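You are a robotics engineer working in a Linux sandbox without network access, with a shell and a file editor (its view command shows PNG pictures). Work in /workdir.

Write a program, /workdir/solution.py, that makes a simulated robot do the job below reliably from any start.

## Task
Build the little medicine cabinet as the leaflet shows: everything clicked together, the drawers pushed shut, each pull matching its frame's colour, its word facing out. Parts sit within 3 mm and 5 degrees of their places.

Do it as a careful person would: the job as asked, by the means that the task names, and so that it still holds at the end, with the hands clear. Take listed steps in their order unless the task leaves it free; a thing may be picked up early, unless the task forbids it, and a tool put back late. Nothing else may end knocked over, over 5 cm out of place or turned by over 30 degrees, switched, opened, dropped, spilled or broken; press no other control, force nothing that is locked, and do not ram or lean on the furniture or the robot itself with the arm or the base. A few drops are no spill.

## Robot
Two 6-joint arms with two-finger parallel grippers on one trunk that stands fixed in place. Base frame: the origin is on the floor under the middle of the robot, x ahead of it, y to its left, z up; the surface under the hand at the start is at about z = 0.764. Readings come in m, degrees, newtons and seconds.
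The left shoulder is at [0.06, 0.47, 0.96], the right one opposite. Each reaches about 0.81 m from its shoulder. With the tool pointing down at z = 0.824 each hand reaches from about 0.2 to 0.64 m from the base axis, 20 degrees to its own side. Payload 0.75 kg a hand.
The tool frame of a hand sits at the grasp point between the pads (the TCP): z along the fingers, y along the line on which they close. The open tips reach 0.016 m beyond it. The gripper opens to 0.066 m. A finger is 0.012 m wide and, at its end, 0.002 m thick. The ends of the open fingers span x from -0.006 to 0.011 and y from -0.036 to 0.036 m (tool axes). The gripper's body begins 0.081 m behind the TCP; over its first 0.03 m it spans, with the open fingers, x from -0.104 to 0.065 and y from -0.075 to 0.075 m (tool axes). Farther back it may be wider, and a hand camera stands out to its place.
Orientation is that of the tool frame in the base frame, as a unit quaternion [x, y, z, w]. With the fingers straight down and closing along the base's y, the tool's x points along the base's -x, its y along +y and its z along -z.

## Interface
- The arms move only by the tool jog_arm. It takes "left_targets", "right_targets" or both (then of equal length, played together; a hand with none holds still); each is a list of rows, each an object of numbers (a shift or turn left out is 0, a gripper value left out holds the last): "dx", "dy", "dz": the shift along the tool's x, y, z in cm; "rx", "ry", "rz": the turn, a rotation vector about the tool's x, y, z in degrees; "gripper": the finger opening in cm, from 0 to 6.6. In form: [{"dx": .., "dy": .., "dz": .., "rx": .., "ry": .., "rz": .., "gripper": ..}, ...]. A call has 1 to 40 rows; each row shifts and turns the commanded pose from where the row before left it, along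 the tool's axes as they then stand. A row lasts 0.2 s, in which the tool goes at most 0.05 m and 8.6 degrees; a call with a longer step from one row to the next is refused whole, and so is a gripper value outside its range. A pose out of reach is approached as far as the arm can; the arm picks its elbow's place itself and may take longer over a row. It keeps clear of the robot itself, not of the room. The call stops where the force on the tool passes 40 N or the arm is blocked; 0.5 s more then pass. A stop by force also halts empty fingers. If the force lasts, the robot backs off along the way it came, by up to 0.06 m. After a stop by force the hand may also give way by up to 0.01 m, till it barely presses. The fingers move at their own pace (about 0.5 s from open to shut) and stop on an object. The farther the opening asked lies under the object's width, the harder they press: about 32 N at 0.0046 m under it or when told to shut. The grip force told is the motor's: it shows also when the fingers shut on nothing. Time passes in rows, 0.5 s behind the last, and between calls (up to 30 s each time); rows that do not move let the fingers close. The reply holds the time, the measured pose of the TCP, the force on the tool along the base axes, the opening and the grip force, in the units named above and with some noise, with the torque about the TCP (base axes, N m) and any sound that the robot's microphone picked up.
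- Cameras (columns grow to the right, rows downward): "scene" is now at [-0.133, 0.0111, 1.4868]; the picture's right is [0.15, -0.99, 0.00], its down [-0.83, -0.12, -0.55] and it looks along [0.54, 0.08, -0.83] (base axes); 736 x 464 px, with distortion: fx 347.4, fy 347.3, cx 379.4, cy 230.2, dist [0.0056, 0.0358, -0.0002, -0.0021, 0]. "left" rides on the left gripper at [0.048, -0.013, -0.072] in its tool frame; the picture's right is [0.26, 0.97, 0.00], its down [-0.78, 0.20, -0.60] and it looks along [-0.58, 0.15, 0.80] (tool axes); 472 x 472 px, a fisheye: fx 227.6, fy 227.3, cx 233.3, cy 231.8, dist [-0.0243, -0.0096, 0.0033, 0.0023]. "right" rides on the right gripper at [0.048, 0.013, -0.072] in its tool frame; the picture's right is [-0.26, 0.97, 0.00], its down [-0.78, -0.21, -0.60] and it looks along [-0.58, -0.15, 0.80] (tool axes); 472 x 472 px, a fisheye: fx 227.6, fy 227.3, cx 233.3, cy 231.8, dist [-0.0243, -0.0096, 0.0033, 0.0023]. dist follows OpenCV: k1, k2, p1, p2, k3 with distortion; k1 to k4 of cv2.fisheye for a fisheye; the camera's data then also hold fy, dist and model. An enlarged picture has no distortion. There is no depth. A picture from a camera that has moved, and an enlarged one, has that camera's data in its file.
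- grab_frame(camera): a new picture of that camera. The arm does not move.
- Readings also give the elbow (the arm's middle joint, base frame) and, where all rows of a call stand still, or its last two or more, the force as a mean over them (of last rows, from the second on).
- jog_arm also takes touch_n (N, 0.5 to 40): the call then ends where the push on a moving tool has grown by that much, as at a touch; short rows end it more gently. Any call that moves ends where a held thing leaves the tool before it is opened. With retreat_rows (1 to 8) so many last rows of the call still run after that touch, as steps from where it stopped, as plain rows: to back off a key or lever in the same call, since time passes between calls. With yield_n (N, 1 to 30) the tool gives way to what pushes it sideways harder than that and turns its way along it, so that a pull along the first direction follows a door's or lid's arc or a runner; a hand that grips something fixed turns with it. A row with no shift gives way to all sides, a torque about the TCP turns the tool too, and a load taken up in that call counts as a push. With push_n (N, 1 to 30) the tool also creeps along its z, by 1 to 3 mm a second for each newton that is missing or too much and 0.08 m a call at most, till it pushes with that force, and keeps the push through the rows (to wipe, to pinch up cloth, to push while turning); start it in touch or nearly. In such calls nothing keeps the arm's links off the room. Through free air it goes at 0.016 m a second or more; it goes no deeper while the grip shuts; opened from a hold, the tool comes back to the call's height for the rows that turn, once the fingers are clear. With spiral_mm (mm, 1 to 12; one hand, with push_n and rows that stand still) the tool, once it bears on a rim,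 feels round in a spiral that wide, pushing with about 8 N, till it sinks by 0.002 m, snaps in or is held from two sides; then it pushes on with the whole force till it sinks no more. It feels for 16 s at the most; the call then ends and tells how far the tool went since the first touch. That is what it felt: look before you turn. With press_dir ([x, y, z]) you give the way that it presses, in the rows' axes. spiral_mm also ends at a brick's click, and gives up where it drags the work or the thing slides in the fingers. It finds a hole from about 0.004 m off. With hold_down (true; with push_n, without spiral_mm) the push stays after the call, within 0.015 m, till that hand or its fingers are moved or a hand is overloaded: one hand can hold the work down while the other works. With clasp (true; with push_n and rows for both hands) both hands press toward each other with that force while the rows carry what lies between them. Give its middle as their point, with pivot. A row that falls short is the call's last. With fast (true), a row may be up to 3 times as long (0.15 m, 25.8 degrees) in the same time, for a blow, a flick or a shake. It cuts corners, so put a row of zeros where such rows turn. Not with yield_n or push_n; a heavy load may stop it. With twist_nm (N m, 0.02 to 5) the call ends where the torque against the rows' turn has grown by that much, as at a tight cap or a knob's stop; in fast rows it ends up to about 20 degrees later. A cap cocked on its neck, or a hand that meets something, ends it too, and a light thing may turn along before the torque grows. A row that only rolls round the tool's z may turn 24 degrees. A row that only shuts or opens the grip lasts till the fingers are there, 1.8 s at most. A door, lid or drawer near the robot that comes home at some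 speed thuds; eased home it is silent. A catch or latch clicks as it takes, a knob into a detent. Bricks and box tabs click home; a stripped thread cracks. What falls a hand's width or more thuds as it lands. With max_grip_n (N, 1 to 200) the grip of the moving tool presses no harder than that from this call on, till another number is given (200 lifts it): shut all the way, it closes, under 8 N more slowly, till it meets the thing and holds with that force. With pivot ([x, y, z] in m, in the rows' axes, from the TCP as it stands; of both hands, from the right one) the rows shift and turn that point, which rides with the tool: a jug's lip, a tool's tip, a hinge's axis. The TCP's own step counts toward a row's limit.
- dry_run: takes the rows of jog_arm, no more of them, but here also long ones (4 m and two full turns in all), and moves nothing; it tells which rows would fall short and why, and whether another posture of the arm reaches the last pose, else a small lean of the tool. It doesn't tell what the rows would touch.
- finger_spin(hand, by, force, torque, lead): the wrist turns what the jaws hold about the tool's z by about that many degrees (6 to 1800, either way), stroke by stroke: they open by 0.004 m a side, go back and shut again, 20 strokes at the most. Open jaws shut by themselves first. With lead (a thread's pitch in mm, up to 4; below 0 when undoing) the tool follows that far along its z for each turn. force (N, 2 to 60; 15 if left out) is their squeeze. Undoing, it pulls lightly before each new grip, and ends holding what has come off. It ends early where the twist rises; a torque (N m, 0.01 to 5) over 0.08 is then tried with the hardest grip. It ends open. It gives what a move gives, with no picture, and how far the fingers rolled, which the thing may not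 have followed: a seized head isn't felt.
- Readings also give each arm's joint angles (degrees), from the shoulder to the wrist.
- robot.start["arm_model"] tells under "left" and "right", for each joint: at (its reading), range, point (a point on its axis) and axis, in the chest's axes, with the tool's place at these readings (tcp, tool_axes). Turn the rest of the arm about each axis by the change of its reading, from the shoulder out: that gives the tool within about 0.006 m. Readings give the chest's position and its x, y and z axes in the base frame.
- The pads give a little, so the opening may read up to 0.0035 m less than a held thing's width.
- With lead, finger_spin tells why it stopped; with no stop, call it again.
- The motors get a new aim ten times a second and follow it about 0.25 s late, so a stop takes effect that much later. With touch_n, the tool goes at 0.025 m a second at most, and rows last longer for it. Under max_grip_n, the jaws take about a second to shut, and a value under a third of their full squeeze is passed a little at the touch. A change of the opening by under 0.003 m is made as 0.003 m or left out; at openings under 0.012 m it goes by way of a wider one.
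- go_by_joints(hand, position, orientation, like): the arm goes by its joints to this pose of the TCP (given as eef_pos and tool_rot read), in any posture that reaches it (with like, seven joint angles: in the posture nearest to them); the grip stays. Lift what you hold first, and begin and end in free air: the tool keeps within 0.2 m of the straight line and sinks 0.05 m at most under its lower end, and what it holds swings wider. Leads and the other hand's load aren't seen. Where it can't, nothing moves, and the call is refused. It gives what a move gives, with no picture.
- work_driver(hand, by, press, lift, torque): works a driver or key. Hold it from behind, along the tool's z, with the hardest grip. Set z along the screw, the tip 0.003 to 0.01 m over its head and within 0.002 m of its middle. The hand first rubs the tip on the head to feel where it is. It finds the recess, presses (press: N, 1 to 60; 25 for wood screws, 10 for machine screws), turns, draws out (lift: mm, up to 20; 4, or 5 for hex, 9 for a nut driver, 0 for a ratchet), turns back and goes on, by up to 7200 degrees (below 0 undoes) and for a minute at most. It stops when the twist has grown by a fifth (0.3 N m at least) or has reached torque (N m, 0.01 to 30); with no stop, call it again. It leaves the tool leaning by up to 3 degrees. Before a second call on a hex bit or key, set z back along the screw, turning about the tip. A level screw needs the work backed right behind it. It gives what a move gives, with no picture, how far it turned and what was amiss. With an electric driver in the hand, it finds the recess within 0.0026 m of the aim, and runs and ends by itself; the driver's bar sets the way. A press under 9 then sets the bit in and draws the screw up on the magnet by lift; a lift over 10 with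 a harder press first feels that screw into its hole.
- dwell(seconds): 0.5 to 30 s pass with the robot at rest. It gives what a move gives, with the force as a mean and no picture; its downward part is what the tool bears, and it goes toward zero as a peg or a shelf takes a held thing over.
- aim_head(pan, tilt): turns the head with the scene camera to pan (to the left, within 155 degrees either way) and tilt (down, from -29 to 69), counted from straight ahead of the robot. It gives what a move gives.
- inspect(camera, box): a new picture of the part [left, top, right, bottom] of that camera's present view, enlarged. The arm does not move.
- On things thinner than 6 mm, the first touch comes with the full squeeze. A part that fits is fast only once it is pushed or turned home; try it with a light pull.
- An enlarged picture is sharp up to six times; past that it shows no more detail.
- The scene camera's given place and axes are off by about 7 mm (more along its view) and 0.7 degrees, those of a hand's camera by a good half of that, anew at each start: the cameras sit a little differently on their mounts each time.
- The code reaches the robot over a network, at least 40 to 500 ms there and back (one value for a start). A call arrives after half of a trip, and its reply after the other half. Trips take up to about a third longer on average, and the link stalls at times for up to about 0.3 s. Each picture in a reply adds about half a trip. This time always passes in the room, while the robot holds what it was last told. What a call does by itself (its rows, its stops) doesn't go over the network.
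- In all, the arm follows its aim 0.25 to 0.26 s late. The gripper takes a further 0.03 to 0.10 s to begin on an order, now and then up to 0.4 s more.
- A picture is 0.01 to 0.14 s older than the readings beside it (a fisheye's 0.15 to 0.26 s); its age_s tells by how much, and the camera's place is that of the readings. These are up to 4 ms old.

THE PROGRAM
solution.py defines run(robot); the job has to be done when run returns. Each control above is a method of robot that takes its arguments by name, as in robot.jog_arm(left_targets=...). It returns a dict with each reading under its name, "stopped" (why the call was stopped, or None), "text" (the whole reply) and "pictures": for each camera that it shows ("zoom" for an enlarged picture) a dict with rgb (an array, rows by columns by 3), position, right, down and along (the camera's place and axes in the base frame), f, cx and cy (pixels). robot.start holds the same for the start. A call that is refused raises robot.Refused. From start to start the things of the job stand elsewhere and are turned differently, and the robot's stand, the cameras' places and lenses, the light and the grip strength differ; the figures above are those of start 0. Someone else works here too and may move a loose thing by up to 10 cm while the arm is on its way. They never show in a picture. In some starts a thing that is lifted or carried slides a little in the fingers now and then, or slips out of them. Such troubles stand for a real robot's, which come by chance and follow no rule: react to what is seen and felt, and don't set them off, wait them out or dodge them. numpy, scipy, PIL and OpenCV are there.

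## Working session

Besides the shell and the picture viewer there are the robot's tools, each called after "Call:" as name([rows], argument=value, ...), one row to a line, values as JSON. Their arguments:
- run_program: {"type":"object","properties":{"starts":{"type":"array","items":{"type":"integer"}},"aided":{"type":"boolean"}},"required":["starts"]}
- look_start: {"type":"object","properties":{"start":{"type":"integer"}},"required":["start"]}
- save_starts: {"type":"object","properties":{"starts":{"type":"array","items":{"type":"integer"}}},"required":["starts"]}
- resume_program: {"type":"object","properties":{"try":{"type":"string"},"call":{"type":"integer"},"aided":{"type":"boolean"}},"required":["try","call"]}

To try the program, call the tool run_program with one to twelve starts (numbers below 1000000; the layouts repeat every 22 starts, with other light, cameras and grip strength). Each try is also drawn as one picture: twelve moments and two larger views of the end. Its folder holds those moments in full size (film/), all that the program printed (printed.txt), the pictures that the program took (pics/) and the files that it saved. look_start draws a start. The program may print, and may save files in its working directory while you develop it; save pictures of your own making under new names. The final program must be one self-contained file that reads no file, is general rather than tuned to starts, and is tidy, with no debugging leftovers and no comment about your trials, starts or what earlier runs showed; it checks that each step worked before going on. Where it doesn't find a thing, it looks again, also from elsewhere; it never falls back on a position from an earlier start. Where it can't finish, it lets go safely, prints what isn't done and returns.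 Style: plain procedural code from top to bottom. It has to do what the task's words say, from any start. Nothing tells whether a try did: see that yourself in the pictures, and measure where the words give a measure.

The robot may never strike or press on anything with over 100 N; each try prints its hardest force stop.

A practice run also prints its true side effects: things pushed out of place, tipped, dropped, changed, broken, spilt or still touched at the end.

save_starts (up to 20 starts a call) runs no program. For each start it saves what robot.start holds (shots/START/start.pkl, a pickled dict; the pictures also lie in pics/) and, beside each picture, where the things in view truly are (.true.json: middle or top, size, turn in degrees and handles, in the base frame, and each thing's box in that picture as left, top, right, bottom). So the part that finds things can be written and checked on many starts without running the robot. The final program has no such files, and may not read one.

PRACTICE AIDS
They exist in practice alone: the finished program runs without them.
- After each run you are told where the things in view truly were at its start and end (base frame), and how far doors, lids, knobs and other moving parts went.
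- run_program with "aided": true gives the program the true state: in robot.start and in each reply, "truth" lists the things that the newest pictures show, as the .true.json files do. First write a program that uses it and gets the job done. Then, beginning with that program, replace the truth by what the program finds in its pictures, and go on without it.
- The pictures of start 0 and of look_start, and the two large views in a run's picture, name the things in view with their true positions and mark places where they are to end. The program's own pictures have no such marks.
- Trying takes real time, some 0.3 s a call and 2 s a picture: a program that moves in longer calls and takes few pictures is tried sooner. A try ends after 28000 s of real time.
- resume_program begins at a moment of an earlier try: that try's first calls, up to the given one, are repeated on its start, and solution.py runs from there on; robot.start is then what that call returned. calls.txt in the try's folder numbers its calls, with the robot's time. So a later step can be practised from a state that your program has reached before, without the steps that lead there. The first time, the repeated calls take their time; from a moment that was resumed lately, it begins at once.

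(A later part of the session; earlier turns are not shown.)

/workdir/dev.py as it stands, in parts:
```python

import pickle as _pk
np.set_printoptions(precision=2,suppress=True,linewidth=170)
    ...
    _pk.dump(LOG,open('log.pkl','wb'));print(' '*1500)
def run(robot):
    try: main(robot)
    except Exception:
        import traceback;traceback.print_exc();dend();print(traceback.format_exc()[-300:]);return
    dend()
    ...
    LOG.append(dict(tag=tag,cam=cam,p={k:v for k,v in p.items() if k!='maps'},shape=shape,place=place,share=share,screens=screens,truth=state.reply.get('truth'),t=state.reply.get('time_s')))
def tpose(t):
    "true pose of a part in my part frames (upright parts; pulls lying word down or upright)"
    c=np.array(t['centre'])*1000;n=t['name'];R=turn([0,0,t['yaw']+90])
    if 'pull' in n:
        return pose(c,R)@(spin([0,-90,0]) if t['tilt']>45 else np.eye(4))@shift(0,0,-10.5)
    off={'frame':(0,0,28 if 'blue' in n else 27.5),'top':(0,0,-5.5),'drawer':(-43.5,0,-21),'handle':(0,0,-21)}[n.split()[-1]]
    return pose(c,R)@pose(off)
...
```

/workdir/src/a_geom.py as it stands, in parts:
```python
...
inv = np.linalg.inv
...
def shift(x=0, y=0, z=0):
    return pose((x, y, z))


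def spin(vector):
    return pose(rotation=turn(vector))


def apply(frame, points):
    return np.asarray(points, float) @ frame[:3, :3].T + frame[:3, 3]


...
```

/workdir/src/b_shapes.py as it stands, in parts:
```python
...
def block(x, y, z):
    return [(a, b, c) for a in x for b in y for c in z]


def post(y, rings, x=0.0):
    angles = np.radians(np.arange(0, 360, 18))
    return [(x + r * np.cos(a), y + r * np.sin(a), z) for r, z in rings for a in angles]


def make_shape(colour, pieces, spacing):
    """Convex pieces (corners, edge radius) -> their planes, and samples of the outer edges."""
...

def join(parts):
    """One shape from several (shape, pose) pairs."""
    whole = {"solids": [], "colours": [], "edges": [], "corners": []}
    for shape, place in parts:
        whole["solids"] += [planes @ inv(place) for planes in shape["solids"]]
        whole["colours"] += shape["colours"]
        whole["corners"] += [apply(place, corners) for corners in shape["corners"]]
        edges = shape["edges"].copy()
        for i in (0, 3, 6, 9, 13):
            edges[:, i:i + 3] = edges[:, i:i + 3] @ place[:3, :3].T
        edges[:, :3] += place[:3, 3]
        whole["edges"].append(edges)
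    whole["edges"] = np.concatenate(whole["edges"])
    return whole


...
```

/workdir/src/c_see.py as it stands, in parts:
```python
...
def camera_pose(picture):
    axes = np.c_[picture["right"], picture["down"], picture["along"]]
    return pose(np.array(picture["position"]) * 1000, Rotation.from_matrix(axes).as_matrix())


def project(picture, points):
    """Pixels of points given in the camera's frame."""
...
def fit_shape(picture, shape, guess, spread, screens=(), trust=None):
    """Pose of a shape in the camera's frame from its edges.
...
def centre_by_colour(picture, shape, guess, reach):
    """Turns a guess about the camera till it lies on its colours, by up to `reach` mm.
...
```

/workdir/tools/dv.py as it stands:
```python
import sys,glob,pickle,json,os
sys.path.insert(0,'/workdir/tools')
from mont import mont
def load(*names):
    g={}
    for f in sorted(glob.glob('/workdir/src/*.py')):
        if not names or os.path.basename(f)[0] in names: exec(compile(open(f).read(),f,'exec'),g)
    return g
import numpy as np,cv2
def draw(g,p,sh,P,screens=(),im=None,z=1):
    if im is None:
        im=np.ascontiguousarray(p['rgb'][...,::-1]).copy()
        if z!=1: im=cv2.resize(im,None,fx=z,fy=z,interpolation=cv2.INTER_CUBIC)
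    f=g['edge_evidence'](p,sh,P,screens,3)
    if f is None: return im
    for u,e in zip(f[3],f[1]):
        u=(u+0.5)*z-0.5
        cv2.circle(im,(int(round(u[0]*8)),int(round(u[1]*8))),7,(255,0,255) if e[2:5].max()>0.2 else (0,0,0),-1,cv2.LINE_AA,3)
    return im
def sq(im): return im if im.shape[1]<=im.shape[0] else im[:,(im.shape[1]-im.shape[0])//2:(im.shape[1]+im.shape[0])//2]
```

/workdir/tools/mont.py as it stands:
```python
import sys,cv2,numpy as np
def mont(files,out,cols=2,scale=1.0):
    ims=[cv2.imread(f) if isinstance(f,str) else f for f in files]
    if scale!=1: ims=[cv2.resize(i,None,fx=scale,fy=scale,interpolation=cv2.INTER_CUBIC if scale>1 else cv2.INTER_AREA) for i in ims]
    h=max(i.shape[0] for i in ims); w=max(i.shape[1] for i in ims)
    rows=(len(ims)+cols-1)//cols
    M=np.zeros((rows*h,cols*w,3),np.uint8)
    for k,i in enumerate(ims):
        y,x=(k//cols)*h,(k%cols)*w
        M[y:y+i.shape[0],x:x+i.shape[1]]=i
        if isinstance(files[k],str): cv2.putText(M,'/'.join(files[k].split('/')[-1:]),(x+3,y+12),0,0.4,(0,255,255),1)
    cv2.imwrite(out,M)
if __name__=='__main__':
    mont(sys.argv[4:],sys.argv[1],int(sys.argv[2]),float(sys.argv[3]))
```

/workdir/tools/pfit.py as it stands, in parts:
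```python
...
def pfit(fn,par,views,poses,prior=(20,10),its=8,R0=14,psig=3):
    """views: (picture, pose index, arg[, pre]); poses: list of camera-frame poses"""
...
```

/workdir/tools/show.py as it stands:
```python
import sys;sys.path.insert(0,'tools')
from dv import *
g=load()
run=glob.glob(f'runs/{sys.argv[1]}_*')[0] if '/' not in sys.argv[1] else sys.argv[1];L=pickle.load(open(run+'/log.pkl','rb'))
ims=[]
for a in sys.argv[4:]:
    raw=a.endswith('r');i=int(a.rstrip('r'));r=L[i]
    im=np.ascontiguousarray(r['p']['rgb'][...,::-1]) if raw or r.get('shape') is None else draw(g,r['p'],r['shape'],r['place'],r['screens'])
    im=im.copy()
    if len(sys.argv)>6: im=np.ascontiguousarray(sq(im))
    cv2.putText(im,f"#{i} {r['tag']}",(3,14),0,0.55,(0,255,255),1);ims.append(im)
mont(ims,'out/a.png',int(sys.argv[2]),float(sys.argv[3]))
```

Call:
run_program(starts=[10], aided=true)

```text
start 10: the program ran to its end; ended at 166 s after 69 calls; force stops 0; side effects: none; picture: runs/013_start10/film.png
truly, at the start (base frame, m): blue drawer frame middle [0.445, 0.12, 0.801], turned -90.0 degrees; small drawer middle [0.34, 0.415, 0.794], turned -90.0 degrees; small drawer middle [0.34, 0.27, 0.794], turned -90.0 degrees; small drawer middle [0.34, -0.03, 0.794], turned -90.0 degrees; green drawer frame middle [0.505, 0.27, 0.8], turned -90.0 degrees; yellow drawer frame middle [0.505, 0.415, 0.8], turned -90.0 degrees; cabinet top middle [0.505, -0.03, 0.783], turned -90.0 degrees; carrying handle middle [0.54, -0.17, 0.794], turned -90.0 degrees; blue drawer pull middle [0.345, -0.141, 0.781], turned -147.0 degrees; green drawer pull middle [0.471, -0.19, 0.781], turned -147.0 degrees; yellow drawer pull middle [0.304, -0.192, 0.781], turned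 -14.0 degrees; medicine cabinet kit board middle [0.415, 0.12, 0.768], turned -90.0 degrees; medicine cabinet leaflet middle [0.705, 0.12, 0.897], turned -90.0 degrees
truly, at the end (base frame, m): blue drawer frame middle [0.445, 0.12, 0.801], turned -90.0 degrees; small drawer middle [0.341, 0.415, 0.794], turned -90.0 degrees; small drawer middle [0.341, 0.27, 0.794], turned -90.0 degrees; small drawer middle [0.341, -0.03, 0.794], turned -90.0 degrees; green drawer frame middle [0.505, 0.27, 0.8], turned -90.0 degrees; yellow drawer frame middle [0.505, 0.415, 0.8], turned -90.0 degrees; cabinet top middle [0.505, -0.03, 0.783], turned -90.0 degrees; carrying handle middle [0.543, -0.172, 0.794], turned -91.0 degrees; blue drawer pull middle [0.346, -0.141, 0.781], turned -147.0 degrees; green drawer pull middle [0.472, -0.19, 0.781], turned -147.0 degrees; yellow drawer pull middle [0.305, -0.193, 0.781], turned -15.0 degrees; medicine cabinet kit board middle [0.415, 0.12, 0.768], turned -90.0 degrees; medicine cabinet leaflet middle [0.705, 0.12, 0.897], turned -90.0 degrees
truly, parts that move: right tool box catch turns from 0 (shut) to 100 (open) degrees: 0 at the start, 0 to 0 on the way, 0 at the end
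.7  -0.2  -0.19 -2.7   0.34  2.72 -0.02  1.9  -0.12]
  ~mount right black #4 share 0.98 [-2.3  0.6 -0.4  0.1 -0.1 -0.1]
  ~look right blue/green/red/white/yellow #5 share 0.63 [ 13.5 -11.3  -9.2  -1.1  -0.9  -0.8]
  ~look right blue/green/red/white/yellow #6 share 0.61 [ 2.3  1.8 -0.5  0.1  0.  -0.2]
  ~look right blue/green/red/white/yellow #7 share 0.67 [-4.2  3.7  2.   0.1  0.2 -0.4]
errors right [-0.26 -0.33  0.35  1.4   0.38 -1.79  3.99 -1.44  0.07]
  ~look right yellow #8 share 0.96 [-2.4 -0.3 -0.9 -0.1  2.6  0.5]
  arrive 2 [-0.29  0.39  2.14]
gripped t=58.9 [ 304.2 -184.4  789.2] dq [ 0.19 -0.86 -0.18  0.17  0.08 -0.09] F [-3.5 -2.3  5.7] gap 41.3 
  ~look right yellow #9 share 0.83 [-0.2  0.2  0.1  0.8  1.2 -1.1]
  ~look right red #14 share 0.84 [ 1.4  2.  -4.2  0.2 -0.2 -0.2]
  arrive 2 [ 0.56 -0.23  0.59]
gripped t=108.9 [ 540.7 -164.1  809.7] dq [ 0.12 -0.08 -0.78  0.38  0.4  -0.12] F [2.1 1.2 4.3] gap 14.8 
  ~look right red #15 share 0.82 [ 1.2  0.9  1.1  1.5 -1.1  0.4]
```

```bash
cd /workdir && python3 tools/show.py 013 4 0.9 8 9 10r 11r 12r 13r 14 15 16r 17r 18r 19r
```

```text
(no output)
```

View /workdir/out/a.png

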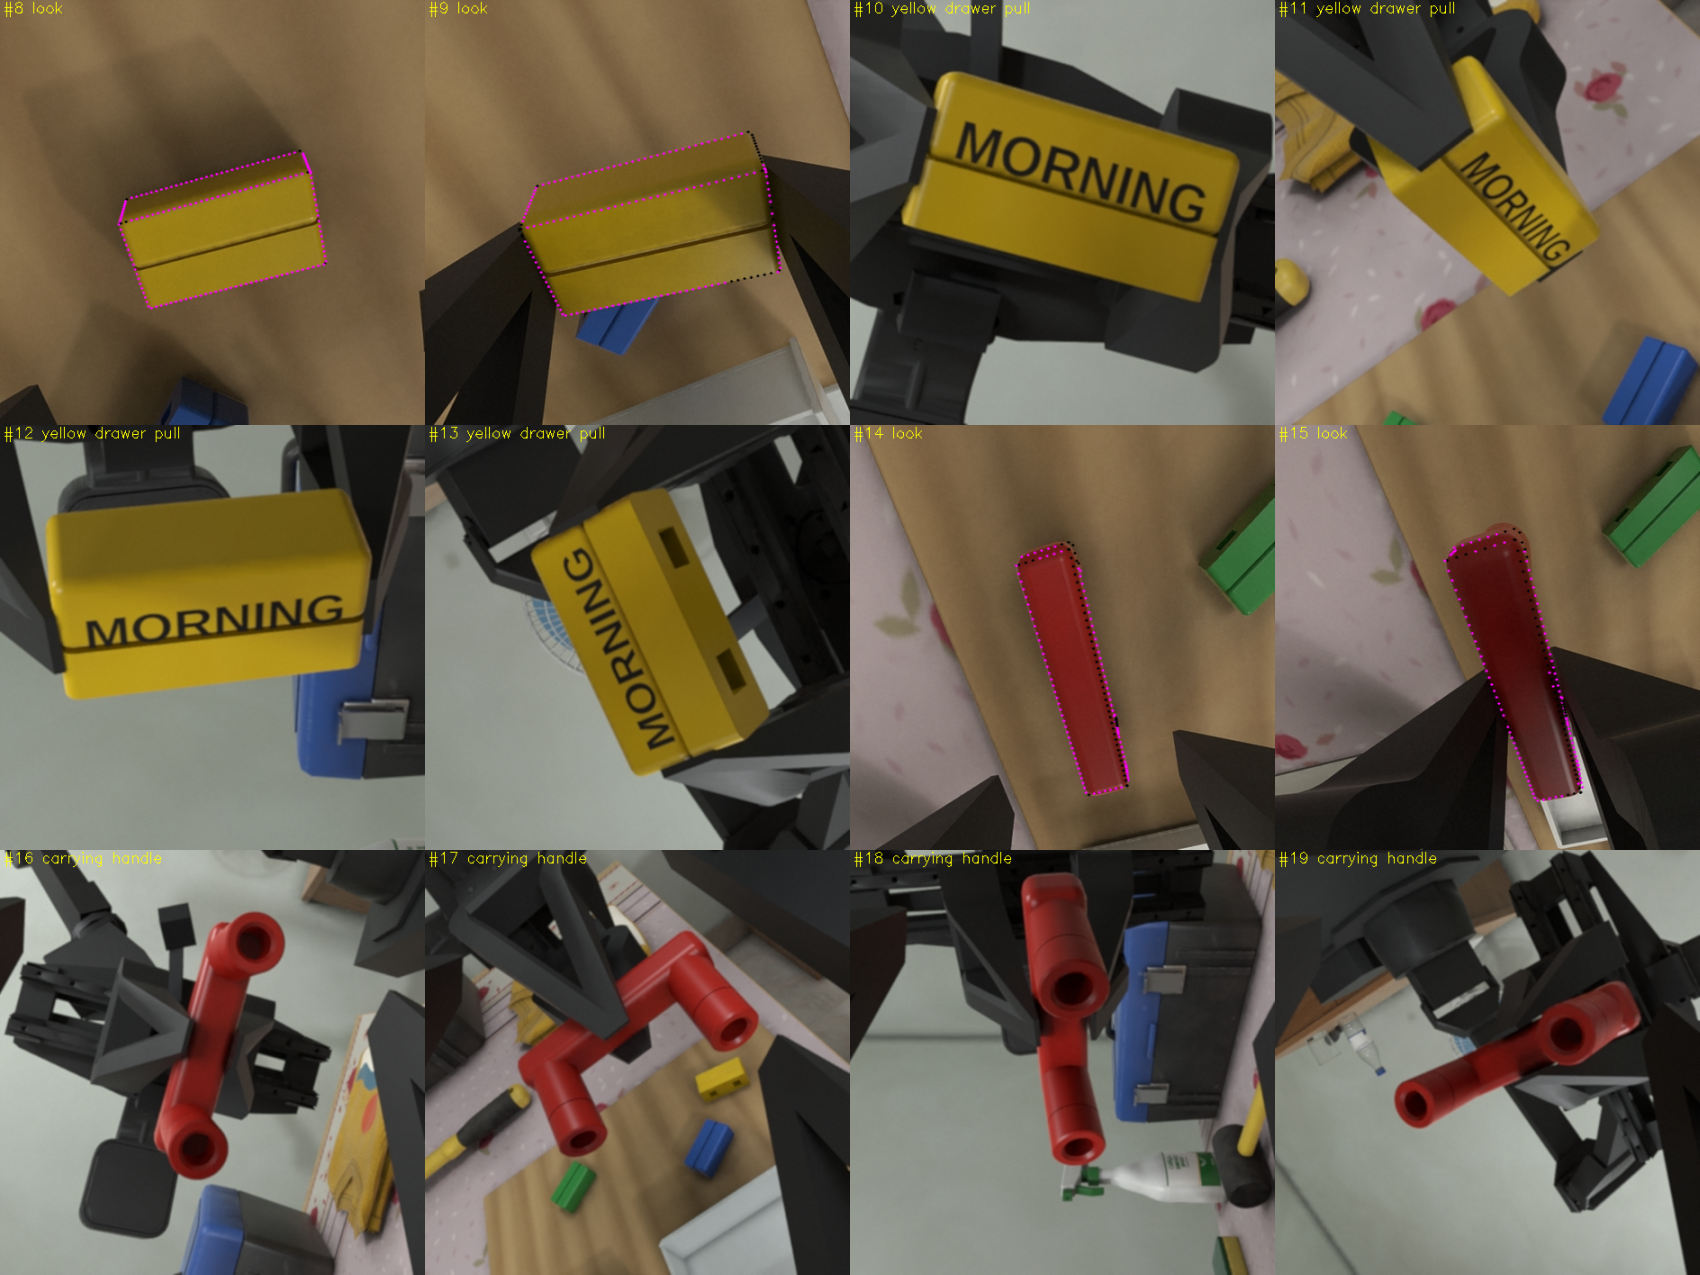

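```bash
cd /workdir && cat tools/pfit.py | head -60; cat > tools/handv.py <<'E'
import sys;sys.path.insert(0,'tools')
from dv import *
g=load();globals().update({k:v for k,v in g.items() if not k.startswith('__')})
L=pickle.load(open('runs/013_start10/log.pkl','rb'))
ims=[]
for r in L:
    if r['tag']!='hand': continue
    p=r['p'];im=np.ascontiguousarray(p['rgb'][...,::-1]).astype(np.float32);im=np.uint8(255*(im/255)**0.6);im=cv2.resize(im,None,fx=1.5,fy=1.5)
    if 'hand_shape' in g:
        sh=hand_shape(10 if not ims else 66)
        for c in sh['corners']:
            cv2.polylines(im,[cv2.convexHull(np.int32(project(p,apply(r['place'],c))*1.5))],True,(0,255,0),1)
    ims.append(im[:,150:-150])
mont(ims,'out/a.png',3,0.8)
E
python3 - <<'E'
s=open('/workdir/src/b_shapes.py').read()
s=s.replace('''def join(parts):''','''def hand_shape(opening):
    """Fingers, rail, cameras and wrist in the tool's frame."""
    outline = [(-1, 0, 16), (9, 0, 16), (-1, 2, 16), (9, 2, 16), (-14, 0, -20), (17, 0, -20), (17, 18, -20), (-14, 18, -20)]
    root = block((-20, 22), (0, 28), [-45]) + block((-30, 26), (-8, 28), [-81]) + outline[4:]
    pieces = [[(x, side * (opening / 2 + y), z) for x, y, z in piece] for piece in (outline, root) for side in (-1, 1)]
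    pieces += [block((-26, 26), (-75, 75), (-112, -81)),
               block((-30, 30), (-32, 32), (-215, -112)),
               block((-104, -26), (-24, 24), (-135, -93)),
               block((26, 66), (-26, 26), (-110, -68))]
    return make_shape("black", [(piece, 0) for piece in pieces], 6)


def join(parts):''')
open('/workdir/src/b_shapes.py','w').write(s)
E
python3 tools/handv.py
```

```text
import sys,time;sys.path.insert(0,'tools')
from dv import *
g=load();globals().update(g)
from scipy.spatial import cKDTree
np.set_printoptions(precision=2,suppress=True,linewidth=170)
def pfit(fn,par,views,poses,prior=(20,10),its=8,R0=14,psig=3):
    """views: (picture, pose index, arg[, pre]); poses: list of camera-frame poses"""
    names=list(par);x=np.array([par[k] for k in names],float);x0=x.copy();P0=[p.copy() for p in poses];n=len(x)
    for it in range(its):
        R=max(4,int(R0*0.75**it));H=np.zeros((n+6*len(poses),)*2);b=np.zeros(len(H));cache={};tot=0;cnt=0
        for p,k,arg in views:
            if arg not in cache:
                sh=fn(dict(zip(names,x)),arg);D=[]
                for j in range(n):
                    s2=fn(dict(zip(names,x+0.003*np.eye(n)[j])),arg)
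                    f=lambda e:np.c_[e[:,:3],np.abs(e[:,3:6])]
                    d,i=cKDTree(f(s2['edges'])).query(f(sh['edges']));D.append((s2['edges'][i,:3]-sh['edges'][:,:3])/0.003*(d<0.02)[:,None])
                cache[arg]=sh,np.array(D).reshape(n,len(sh['edges']),3)
            sh,D=cache[arg]
            f=edge_evidence(p,sh,poses[k],(),R)
            if f is None: continue
            sl,ev,cl,px,nr,idx=f;o=np.arange(-R,R+1);w=ev*np.exp(-0.5*(o/(R/2.5))**2);t=w.sum(1);off=w@o/np.maximum(t,1e-9)
            wt=t/(t+0.3)/(1+(off/(R/3))**2)/2
            J=np.zeros((len(idx),len(H)));J[:,:n]=np.einsum('jni,ni->nj',D[:,idx],sl[:,:3]);J[:,n+6*k:n+6*k+6]=sl
            H+=(J.T*wt)@J;b+=(J.T*wt)@off;tot+=(ev[:,R-1:R+2].max(1)>0.2).sum();cnt+=cl.sum()
            mid=pose(middle_of(sh))
        pr=np.r_[np.full(n,psig**-2.),np.tile(np.repeat(prior,3)**-2.,len(poses))]
        dr=np.r_[x-x0,np.concatenate([gap_between(a@mid,c@mid) for a,c in zip(P0,poses)])]
        d=np.linalg.solve(H+np.diag(pr),b-pr*dr);x+=d[:n]
        for k in range(len(poses)):
            s=d[n+6*k:n+6*k+6];poses[k]=poses[k]@mid@pose(s[:3],turn(s[3:]))@inv(mid)
    sd=np.sqrt(np.diag(inv(H+np.diag(pr))))
    print('share %.2f'%(tot/cnt),', '.join('%s=%.2f(%.2f)'%(k,v,s) for k,v,s in zip(names,x,sd)))
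    return dict(zip(names,x)),poses
```

View /workdir/out/a.png

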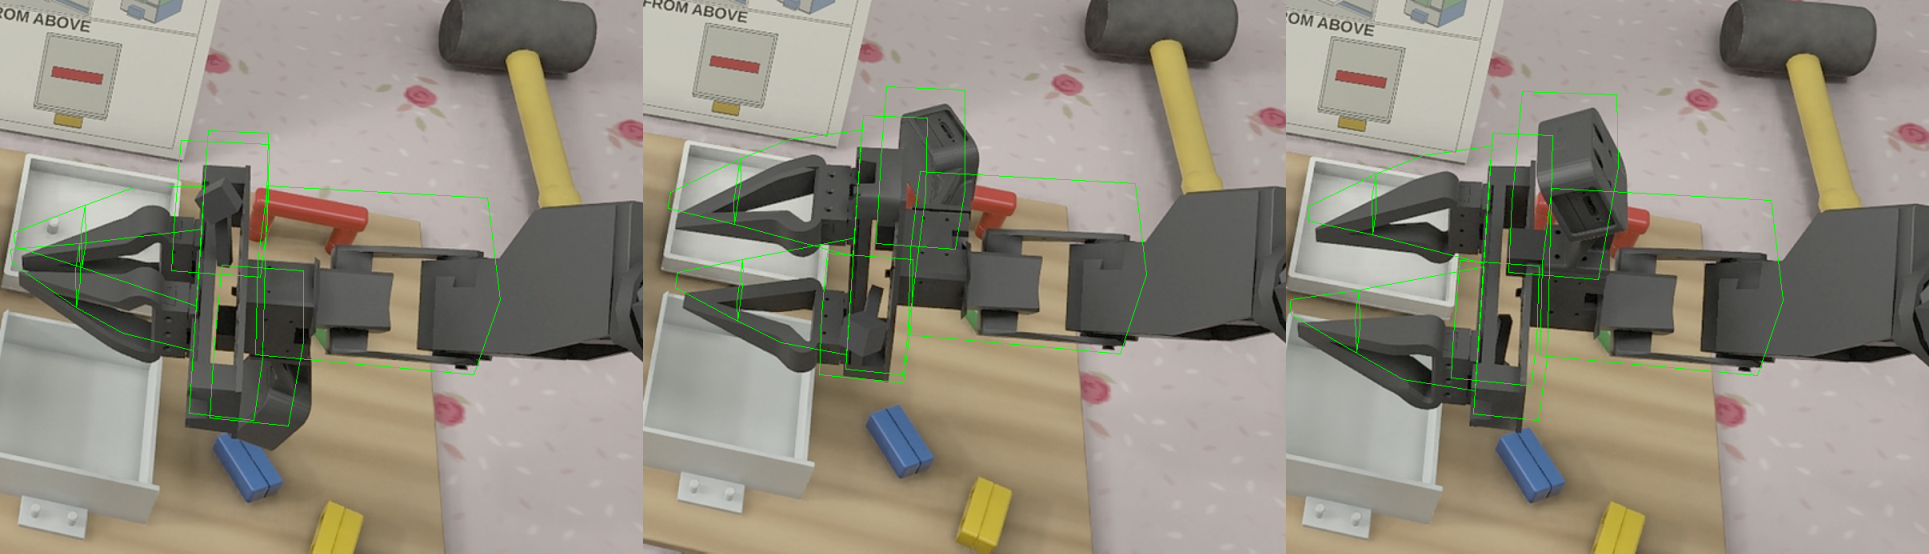

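```bash
cd /workdir && python3 - <<'E'
import sys;sys.path.insert(0,'tools')
from dv import *
L=pickle.load(open('runs/007_start0/log.pkl','rb'))
print([(i,r['tag'],r['cam']) for i,r in enumerate(L)])
ims=[sq(r['p']['rgb'][...,::-1]) for r in L if r['tag'] in('drawer','top')]
L=pickle.load(open('runs/012_start9/log.pkl','rb'))
print([(i,r['tag']) for i,r in enumerate(L)])
ims+=[sq(r['p']['rgb'][...,::-1]) for r in L if r['tag'] in('small drawer','cabinet top')][2:]
mont(ims,'out/a.png',4,1)
E
sed -n 1,40p tools/shapefit.py
```

```text
import sys,time;sys.path.insert(0,'tools')
from dv import *
g=load();globals().update(g)
L=pickle.load(open('runs/007_start0/log.pkl','rb'))
place={'blue':(frame_shape('blue'),shift(445,220,829)),'green':(frame_shape('green'),shift(505,370,828)),'drawer':(drawer_shape(),shift(296.5,370,773)),'top':(top_shape(),shift(505,70,778)),'handle':(handle_shape(),shift(540,-70,773)),
 'pull':(pull_shape('yellow'),shift(414,-82,781)@spin([0,0,6-90+180])@spin([0,-90,0])@shift(0,0,-10.5))}
for tag in sys.argv[1:]:
  ims=[];sh,W=place[tag];data={}
  E=sh['edges']
  for r in L:
    if r['tag']==tag:
        p=r['pictures']['zoom'];P0=inv(camera_pose(p))@W
        t=time.time();P,share,cov=fit_shape(p,sh,P0,(10,3));
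        print(tag,'share %.2f'%share,'%.2fs'%(time.time()-t),np.round(gap_between(W,camera_pose(p)@P),1),np.round(np.sqrt(np.diag(cov)),2))
        ims.append(sq(draw(g,p,sh,P)))
        R=10
        sl,ev,cl,px,nr,idx=edge_evidence(p,sh,P,(),R)
        o=np.arange(-R,R+1);w=ev*np.exp(-0.5*(o/4)**2);k=w.argmax(1)
        for i,j in enumerate(idx):
            if ev[i,k[i]]>0.25 and 0<k[i]<2*R:
                ww=ev[i,k[i]-1:k[i]+2];off=ww@o[k[i]-1:k[i]+2]/ww.sum()
                a=E[j,3:6];ax=np.abs(a).argmax()
                if abs(a[ax])<0.97 or E[j,16]: continue
                key=('xyz'[ax],)+tuple(np.round(np.delete(E[j,:3],ax),1))
                data.setdefault(key,[]).append(np.r_[np.delete(sl[i,:3],ax),off])
  out=[]
  for key,v in sorted(data.items()):
    v=np.array(v)
    if len(v)<12: continue
    s=norm(v[:,:2],axis=1,keepdims=True);v=v/s;w=np.ones(len(v))
    for it in range(10):
        H=(v[:,:2].T*w)@v[:,:2]+0.5*np.eye(2);d=np.linalg.solve(H,(v[:,:2].T*w)@v[:,2]);w=1/(1+((v[:,:2]@d-v[:,2])/0.2)**2)
    if norm(d)>0.3: out.append('%s(%g,%g)%+.1f%+.1f n%d'%(*key,*d,w.sum()))
  print('; '.join(out))
  mont(ims[:6],f'out/{tag}.png',3,1)Traceback (most recent call last):
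  File "<stdin>", line 4, in <module>
KeyError: 'cam'
```

View /workdir/out/a.png

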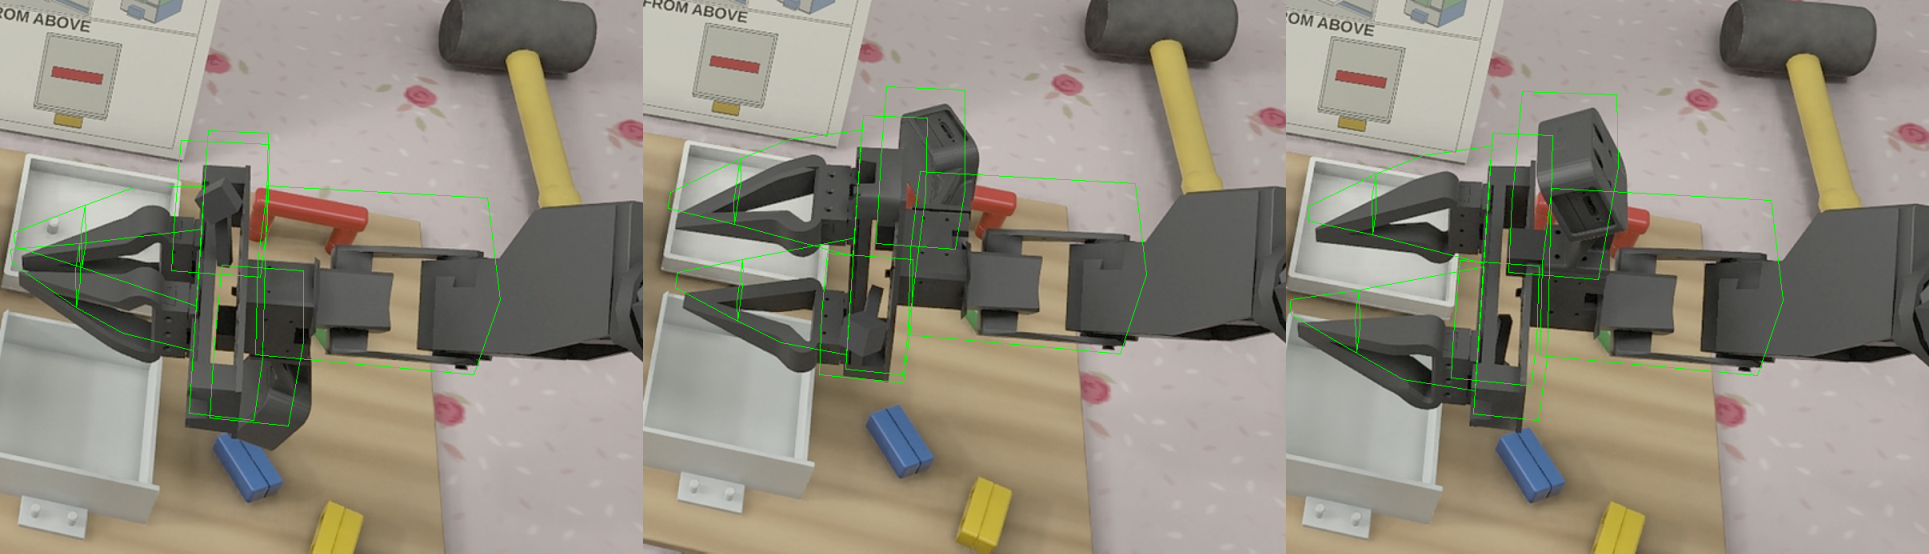

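```bash
cd /workdir && sed -i "s#^def load(\*names):#if os.path.exists('/workdir/out/a.png'): os.remove('/workdir/out/a.png')\ndef load(*names):#" tools/dv.py && python3 - <<'E'
import sys;sys.path.insert(0,'tools')
from dv import *
L=pickle.load(open('runs/007_start0/log.pkl','rb'))
ims=[sq(r['pictures']['zoom']['rgb'][...,::-1]) for r in L if r['tag'] in('drawer',)][:6]
L=pickle.load(open('runs/012_start9/log.pkl','rb'))
ims+=[sq(r['p']['rgb'][...,::-1]) for r in L if r['tag'] in('small drawer','cabinet top')][2:]
mont(ims,'out/a.png',4,1)
E
```

```text
(no output)
```

View /workdir/out/a.png

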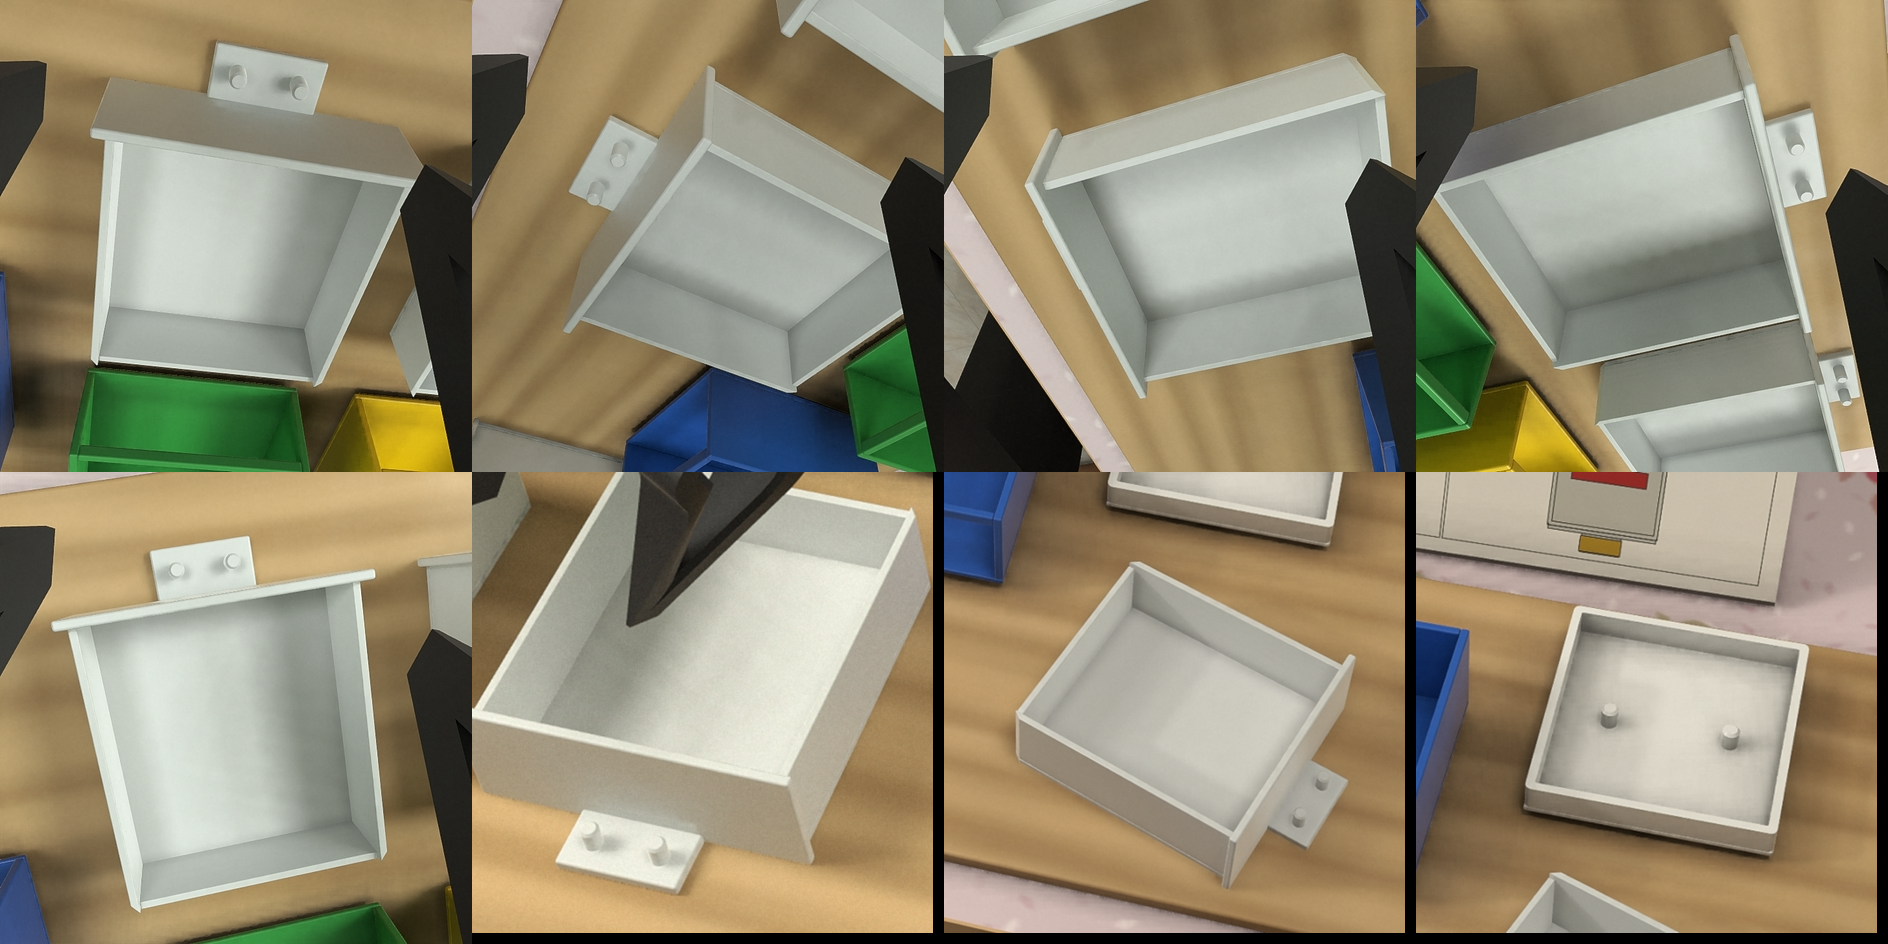

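```bash
cd /workdir && cat > tools/refine.py <<'E'
import sys;sys.path.insert(0,'tools')
from pfit import *
exec(open('dev.py').read().split('def run(')[0].replace('import pickle as _pk',''));exec('def tpose'+open('dev.py').read().split('def tpose')[1].split('def ggo')[0])
def drawer(p,_):
    pieces = [(block((-3, 0), (-55, 55), (0, 42)), 0.6),
      (block((-23, -3), (-p['lw'], p['lw']), (0, p['lh'])), 0.6),
      (block((0, p['bx']), (-p['wi'], p['wi']), (0, p['fl'])), 0),
      (block((p['bx'], p['bo']), (-p['wi'], p['wi']), (p['fl'], p['bh'])), 0)]
    pieces += [(block((0, p['tx']), (s * p['wi'], s * p['wo']), (0, p['wh'])) + block([110], [s * p['wi']], (0, p['wh'])), 0) for s in (-1, 1)]
    pieces += [(post(s * p['py'], [(p['pr'], p['lh']), (p['pr'], p['pc']), (p['pr2'], p['ph'])], p['px']), 0) for s in (-1, 1)]
    return make_shape("white", pieces, 3.1)
def top(p,_):
    pieces = [(block((-58, 58), (s * p['wy'], s * 56), (p['fl'], 16)), 0.6) for s in (-1, 1)]
    pieces += [(block((s * p['wx'], s * 58), (-p['wy'], p['wy']), (p['fl'], 16)), 0.6) for s in (-1, 1)]
    pieces += [(block((-58, 58), (-56, 56), (p['z0'], p['fl'])), 0.6)]
    pieces += [(post(s * p['py'], [(p['pr'], p['fl']), (p['pr'], p['pc']), (p['pr2'], p['ph'])]), 0) for s in (-1, 1)]
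    return make_shape("white", pieces, 3.1)
def rbox(x,y,z,r):
    a=np.radians([0,30,60,90]);pts=[]
    for sx in(0,1):
        for sy in(0,1):
            for sz in(0,1):
                c=np.array([x[sx],y[sy],z[sz]]);s=np.array([sx,sy,sz])*2-1
                pts+=[c-s*r+s*r*np.array([np.cos(u)*np.cos(v),np.sin(u)*np.cos(v),np.sin(v)]) for u in a for v in a]
    return pts
def handle(p,r):
    pieces = [(block((-p['bw'], p['bw']), (-38, 38), (p['bz'], 42)), r)]
    pieces += [(post(s * 28, [(p['r'], 0), (p['r'], p['lt'])]), 0) for s in (-1, 1)]
    return make_shape("red", pieces, 1.3)
def pull(p,r):
    return make_shape('yellow', [(block((-p['x'], p['x']), (-21, 21), (0, p['z'])), r)], 1.1)
L7=pickle.load(open('runs/007_start0/log.pkl','rb'));L13=pickle.load(open('runs/013_start10/log.pkl','rb'))
L12=[r for n in(9,11) for r in pickle.load(open(f'runs/012_start{n}/log.pkl','rb'))]
W7={'drawer':shift(296.5,370,773),'top':shift(505,70,778),'handle':shift(540,-70,773),'pull':shift(414,-82,781)@spin([0,0,6-90+180])@spin([0,-90,0])@shift(0,0,-10.5)}
def gather(tag,sh):
    V=[(r['pictures']['zoom'],inv(camera_pose(r['pictures']['zoom']))@W7[tag]) for r in L7 if r['tag']==tag]
    V+=[(r['p'],inv(camera_pose(r['p']))@tpose(r['it'])) for r in L12 if r['tag'].endswith(tag) and(tag!='pull')]
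    V+=[(r['p'],r['place']) for r in L13 if r.get('shape') and set(r['shape']['colours'])=={{'handle':'red','pull':'yellow'}.get(tag)}]
    out=[]
    for p,P in V:
        P=centre_by_colour(p,sh,P,25)[0];P,s,_=fit_shape(p,sh,P,(5,3));P,s,_=fit_shape(p,sh,P,(3,3));print('%.2f'%s,end=' ')
        if s>0.45: out.append((p,P))
    print();return out
for tag,fn,par,args in[('drawer',drawer,dict(lw=20,lh=3,bx=105,bo=108,wi=47.5,wo=50.5,fl=3,bh=36,wh=38,tx=106,py=11,px=-13,pr=3,pr2=2.2,pc=10,ph=11.3),[0]),
   ('top',top,dict(wx=54,wy=52,fl=3,z0=0.01,py=28,pr=3.5,pr2=2.7,pc=10,ph=11.3),[0]),('handle',handle,dict(bw=7.5,bz=29,r=8,lt=31),[1.5,2.5,3.5]),('pull',pull,dict(x=8,z=21),[0.5,1,1.5,2])]:
    if tag not in sys.argv: continue
    V=gather(tag,fn(par,args[len(args)//2]))
    for a in args:
        q,P=pfit(fn,par,[(p,k,a) for k,(p,_) in enumerate(V)],[P for _,P in V],its=6,R0=8)
        if a==args[len(args)//2]: mont([sq(draw(g,V[k][0],fn(q,a),P[k])) for k in range(len(V))][-8:],f'out/{tag}.png',4,1)
E
time python3 tools/refine.py drawer top handle pull
```

```text
0.83 0.71 0.87 0.72 0.84 0.73 0.77 0.76 0.72 0.79 0.80 0.78 
share 0.89 lw=19.95(0.05), lh=3.59(0.09), bx=107.43(0.12), bo=110.43(0.12), wi=48.26(0.05), wo=51.06(0.04), fl=3.03(0.11), bh=33.28(0.15), wh=36.66(0.09), tx=106.55(0.14), py=10.95(0.04), px=-13.76(0.05), pr=2.51(0.03), pr2=2.20(3.00), pc=12.14(0.12), ph=11.30(3.00)
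0.86 0.83 0.85 0.94 0.89 0.89 
share 0.94 wx=53.70(0.04), wy=51.64(0.04), fl=2.56(0.08), z0=0.39(0.11), py=27.95(0.06), pr=3.66(0.04), pr2=2.70(3.00), pc=11.47(0.11), ph=11.30(3.00)
0.82 0.87 0.68 0.87 0.91 0.91 0.87 0.76 0.71 0.83 0.77 0.89 
share 0.84 bw=7.41(0.02), bz=29.94(0.05), r=7.73(0.02), lt=31.28(0.10)
share 0.85 bw=7.51(0.02), bz=29.27(0.05), r=7.74(0.02), lt=31.11(0.10)
share 0.83 bw=7.63(0.02), bz=28.56(0.05), r=7.75(0.02), lt=30.67(0.14)
0.94 0.82 0.80 0.75 0.80 0.95 0.81 1.08 0.76 0.83 0.83 
share 0.91 x=7.81(0.03), z=21.12(0.03)
share 0.87 x=7.96(0.03), z=21.24(0.03)
share 0.88 x=8.11(0.03), z=21.37(0.03)
share 0.86 x=8.25(0.03), z=21.52(0.03)
real	0m37.528s
user	0m45.972s
sys	0m1.084s
```

```bash
cd /workdir && python3 - <<'E'
s=open('tools/refine.py').read()
s=s.replace("block((-3, 0), (-55, 55), (0, 42))","block((p['fx'], 0), (-55, 55), (0, p['fh']))").replace("block((-23, -3), (-p['lw'], p['lw']), (0, p['lh']))","block((p['lx'], p['fx']), (-p['lw'], p['lw']), (p['l0'], p['lh']))")
s=s.replace("dict(lw=20,lh=3,bx=105,bo=108,wi=47.5,wo=50.5,fl=3,bh=36,wh=38,tx=106,py=11,px=-13,pr=3,pr2=2.2,pc=10,ph=11.3)","dict(fx=-3,fh=42,lx=-23,l0=0.01,lw=20,lh=3.6,bx=107,bo=109.7,wi=48.2,wo=51,fl=3,bh=34,wh=37,tx=106.3,py=11,px=-13.7,pr=2.7,pr2=2.0,pc=11.5,ph=12.7)")
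s=s.replace("dict(wx=54,wy=52,fl=3,z0=0.01,py=28,pr=3.5,pr2=2.7,pc=10,ph=11.3)","dict(wx=53.7,wy=51.7,fl=2.6,z0=0.3,py=28,pr=3.8,pr2=3,pc=11,ph=12.3)")
open('tools/refine.py','w').write(s)
E
python3 tools/refine.py drawer top; python3 - <<'E'
import sys;sys.path.insert(0,'/workdir/tools')
from dv import *
L=pickle.load(open('/workdir/runs/007_start0/log.pkl','rb'))
D=[r['pictures']['zoom']['rgb'][...,::-1] for r in L if r['tag']=='drawer'];T=[r['pictures']['zoom']['rgb'][...,::-1] for r in L if r['tag']=='top']
c=lambda im,x,y,s=140:cv2.resize(cv2.normalize(im[y:y+s,x:x+s],None,0,255,cv2.NORM_MINMAX),(420,420),interpolation=cv2.INTER_CUBIC)
h=cv2.imread('/workdir/out/handle.png')
mont([c(D[0],195,10),c(D[1],80,95),c(sq(D[5]),80,300,160),c(D[2],340,30,130),c(D[4],90,330,130),cv2.resize(T[0],(420,420)),cv2.resize(h[472:,:472],(420,420)),cv2.resize(h[472:,472:944],(420,420))],'/workdir/out/a.png',4,1)
E
```

```text
0.83 0.89 0.92 0.86 0.89 0.76 0.84 0.83 0.83 0.85 0.85 0.84 
share 0.90 fx=-3.37(0.04), fh=42.09(0.13), lx=-22.87(0.07), l0=1.28(0.18), lw=20.08(0.06), lh=3.53(0.11), bx=107.38(0.12), bo=110.38(0.12), wi=48.30(0.05), wo=51.09(0.05), fl=3.04(0.12), bh=33.24(0.15), wh=36.71(0.10), tx=106.49(0.14), py=10.96(0.04), px=-14.07(0.06), pr=2.42(0.03), pr2=2.00(3.00), pc=12.16(0.14), ph=12.70(3.00)
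0.91 0.87 0.87 0.94 0.91 0.93 
share 0.92 wx=53.70(0.04), wy=51.63(0.04), fl=2.49(0.08), z0=0.38(0.11), py=27.96(0.05), pr=3.64(0.04), pr2=3.03(0.06), pc=11.46(0.11), ph=12.22(0.11)
```

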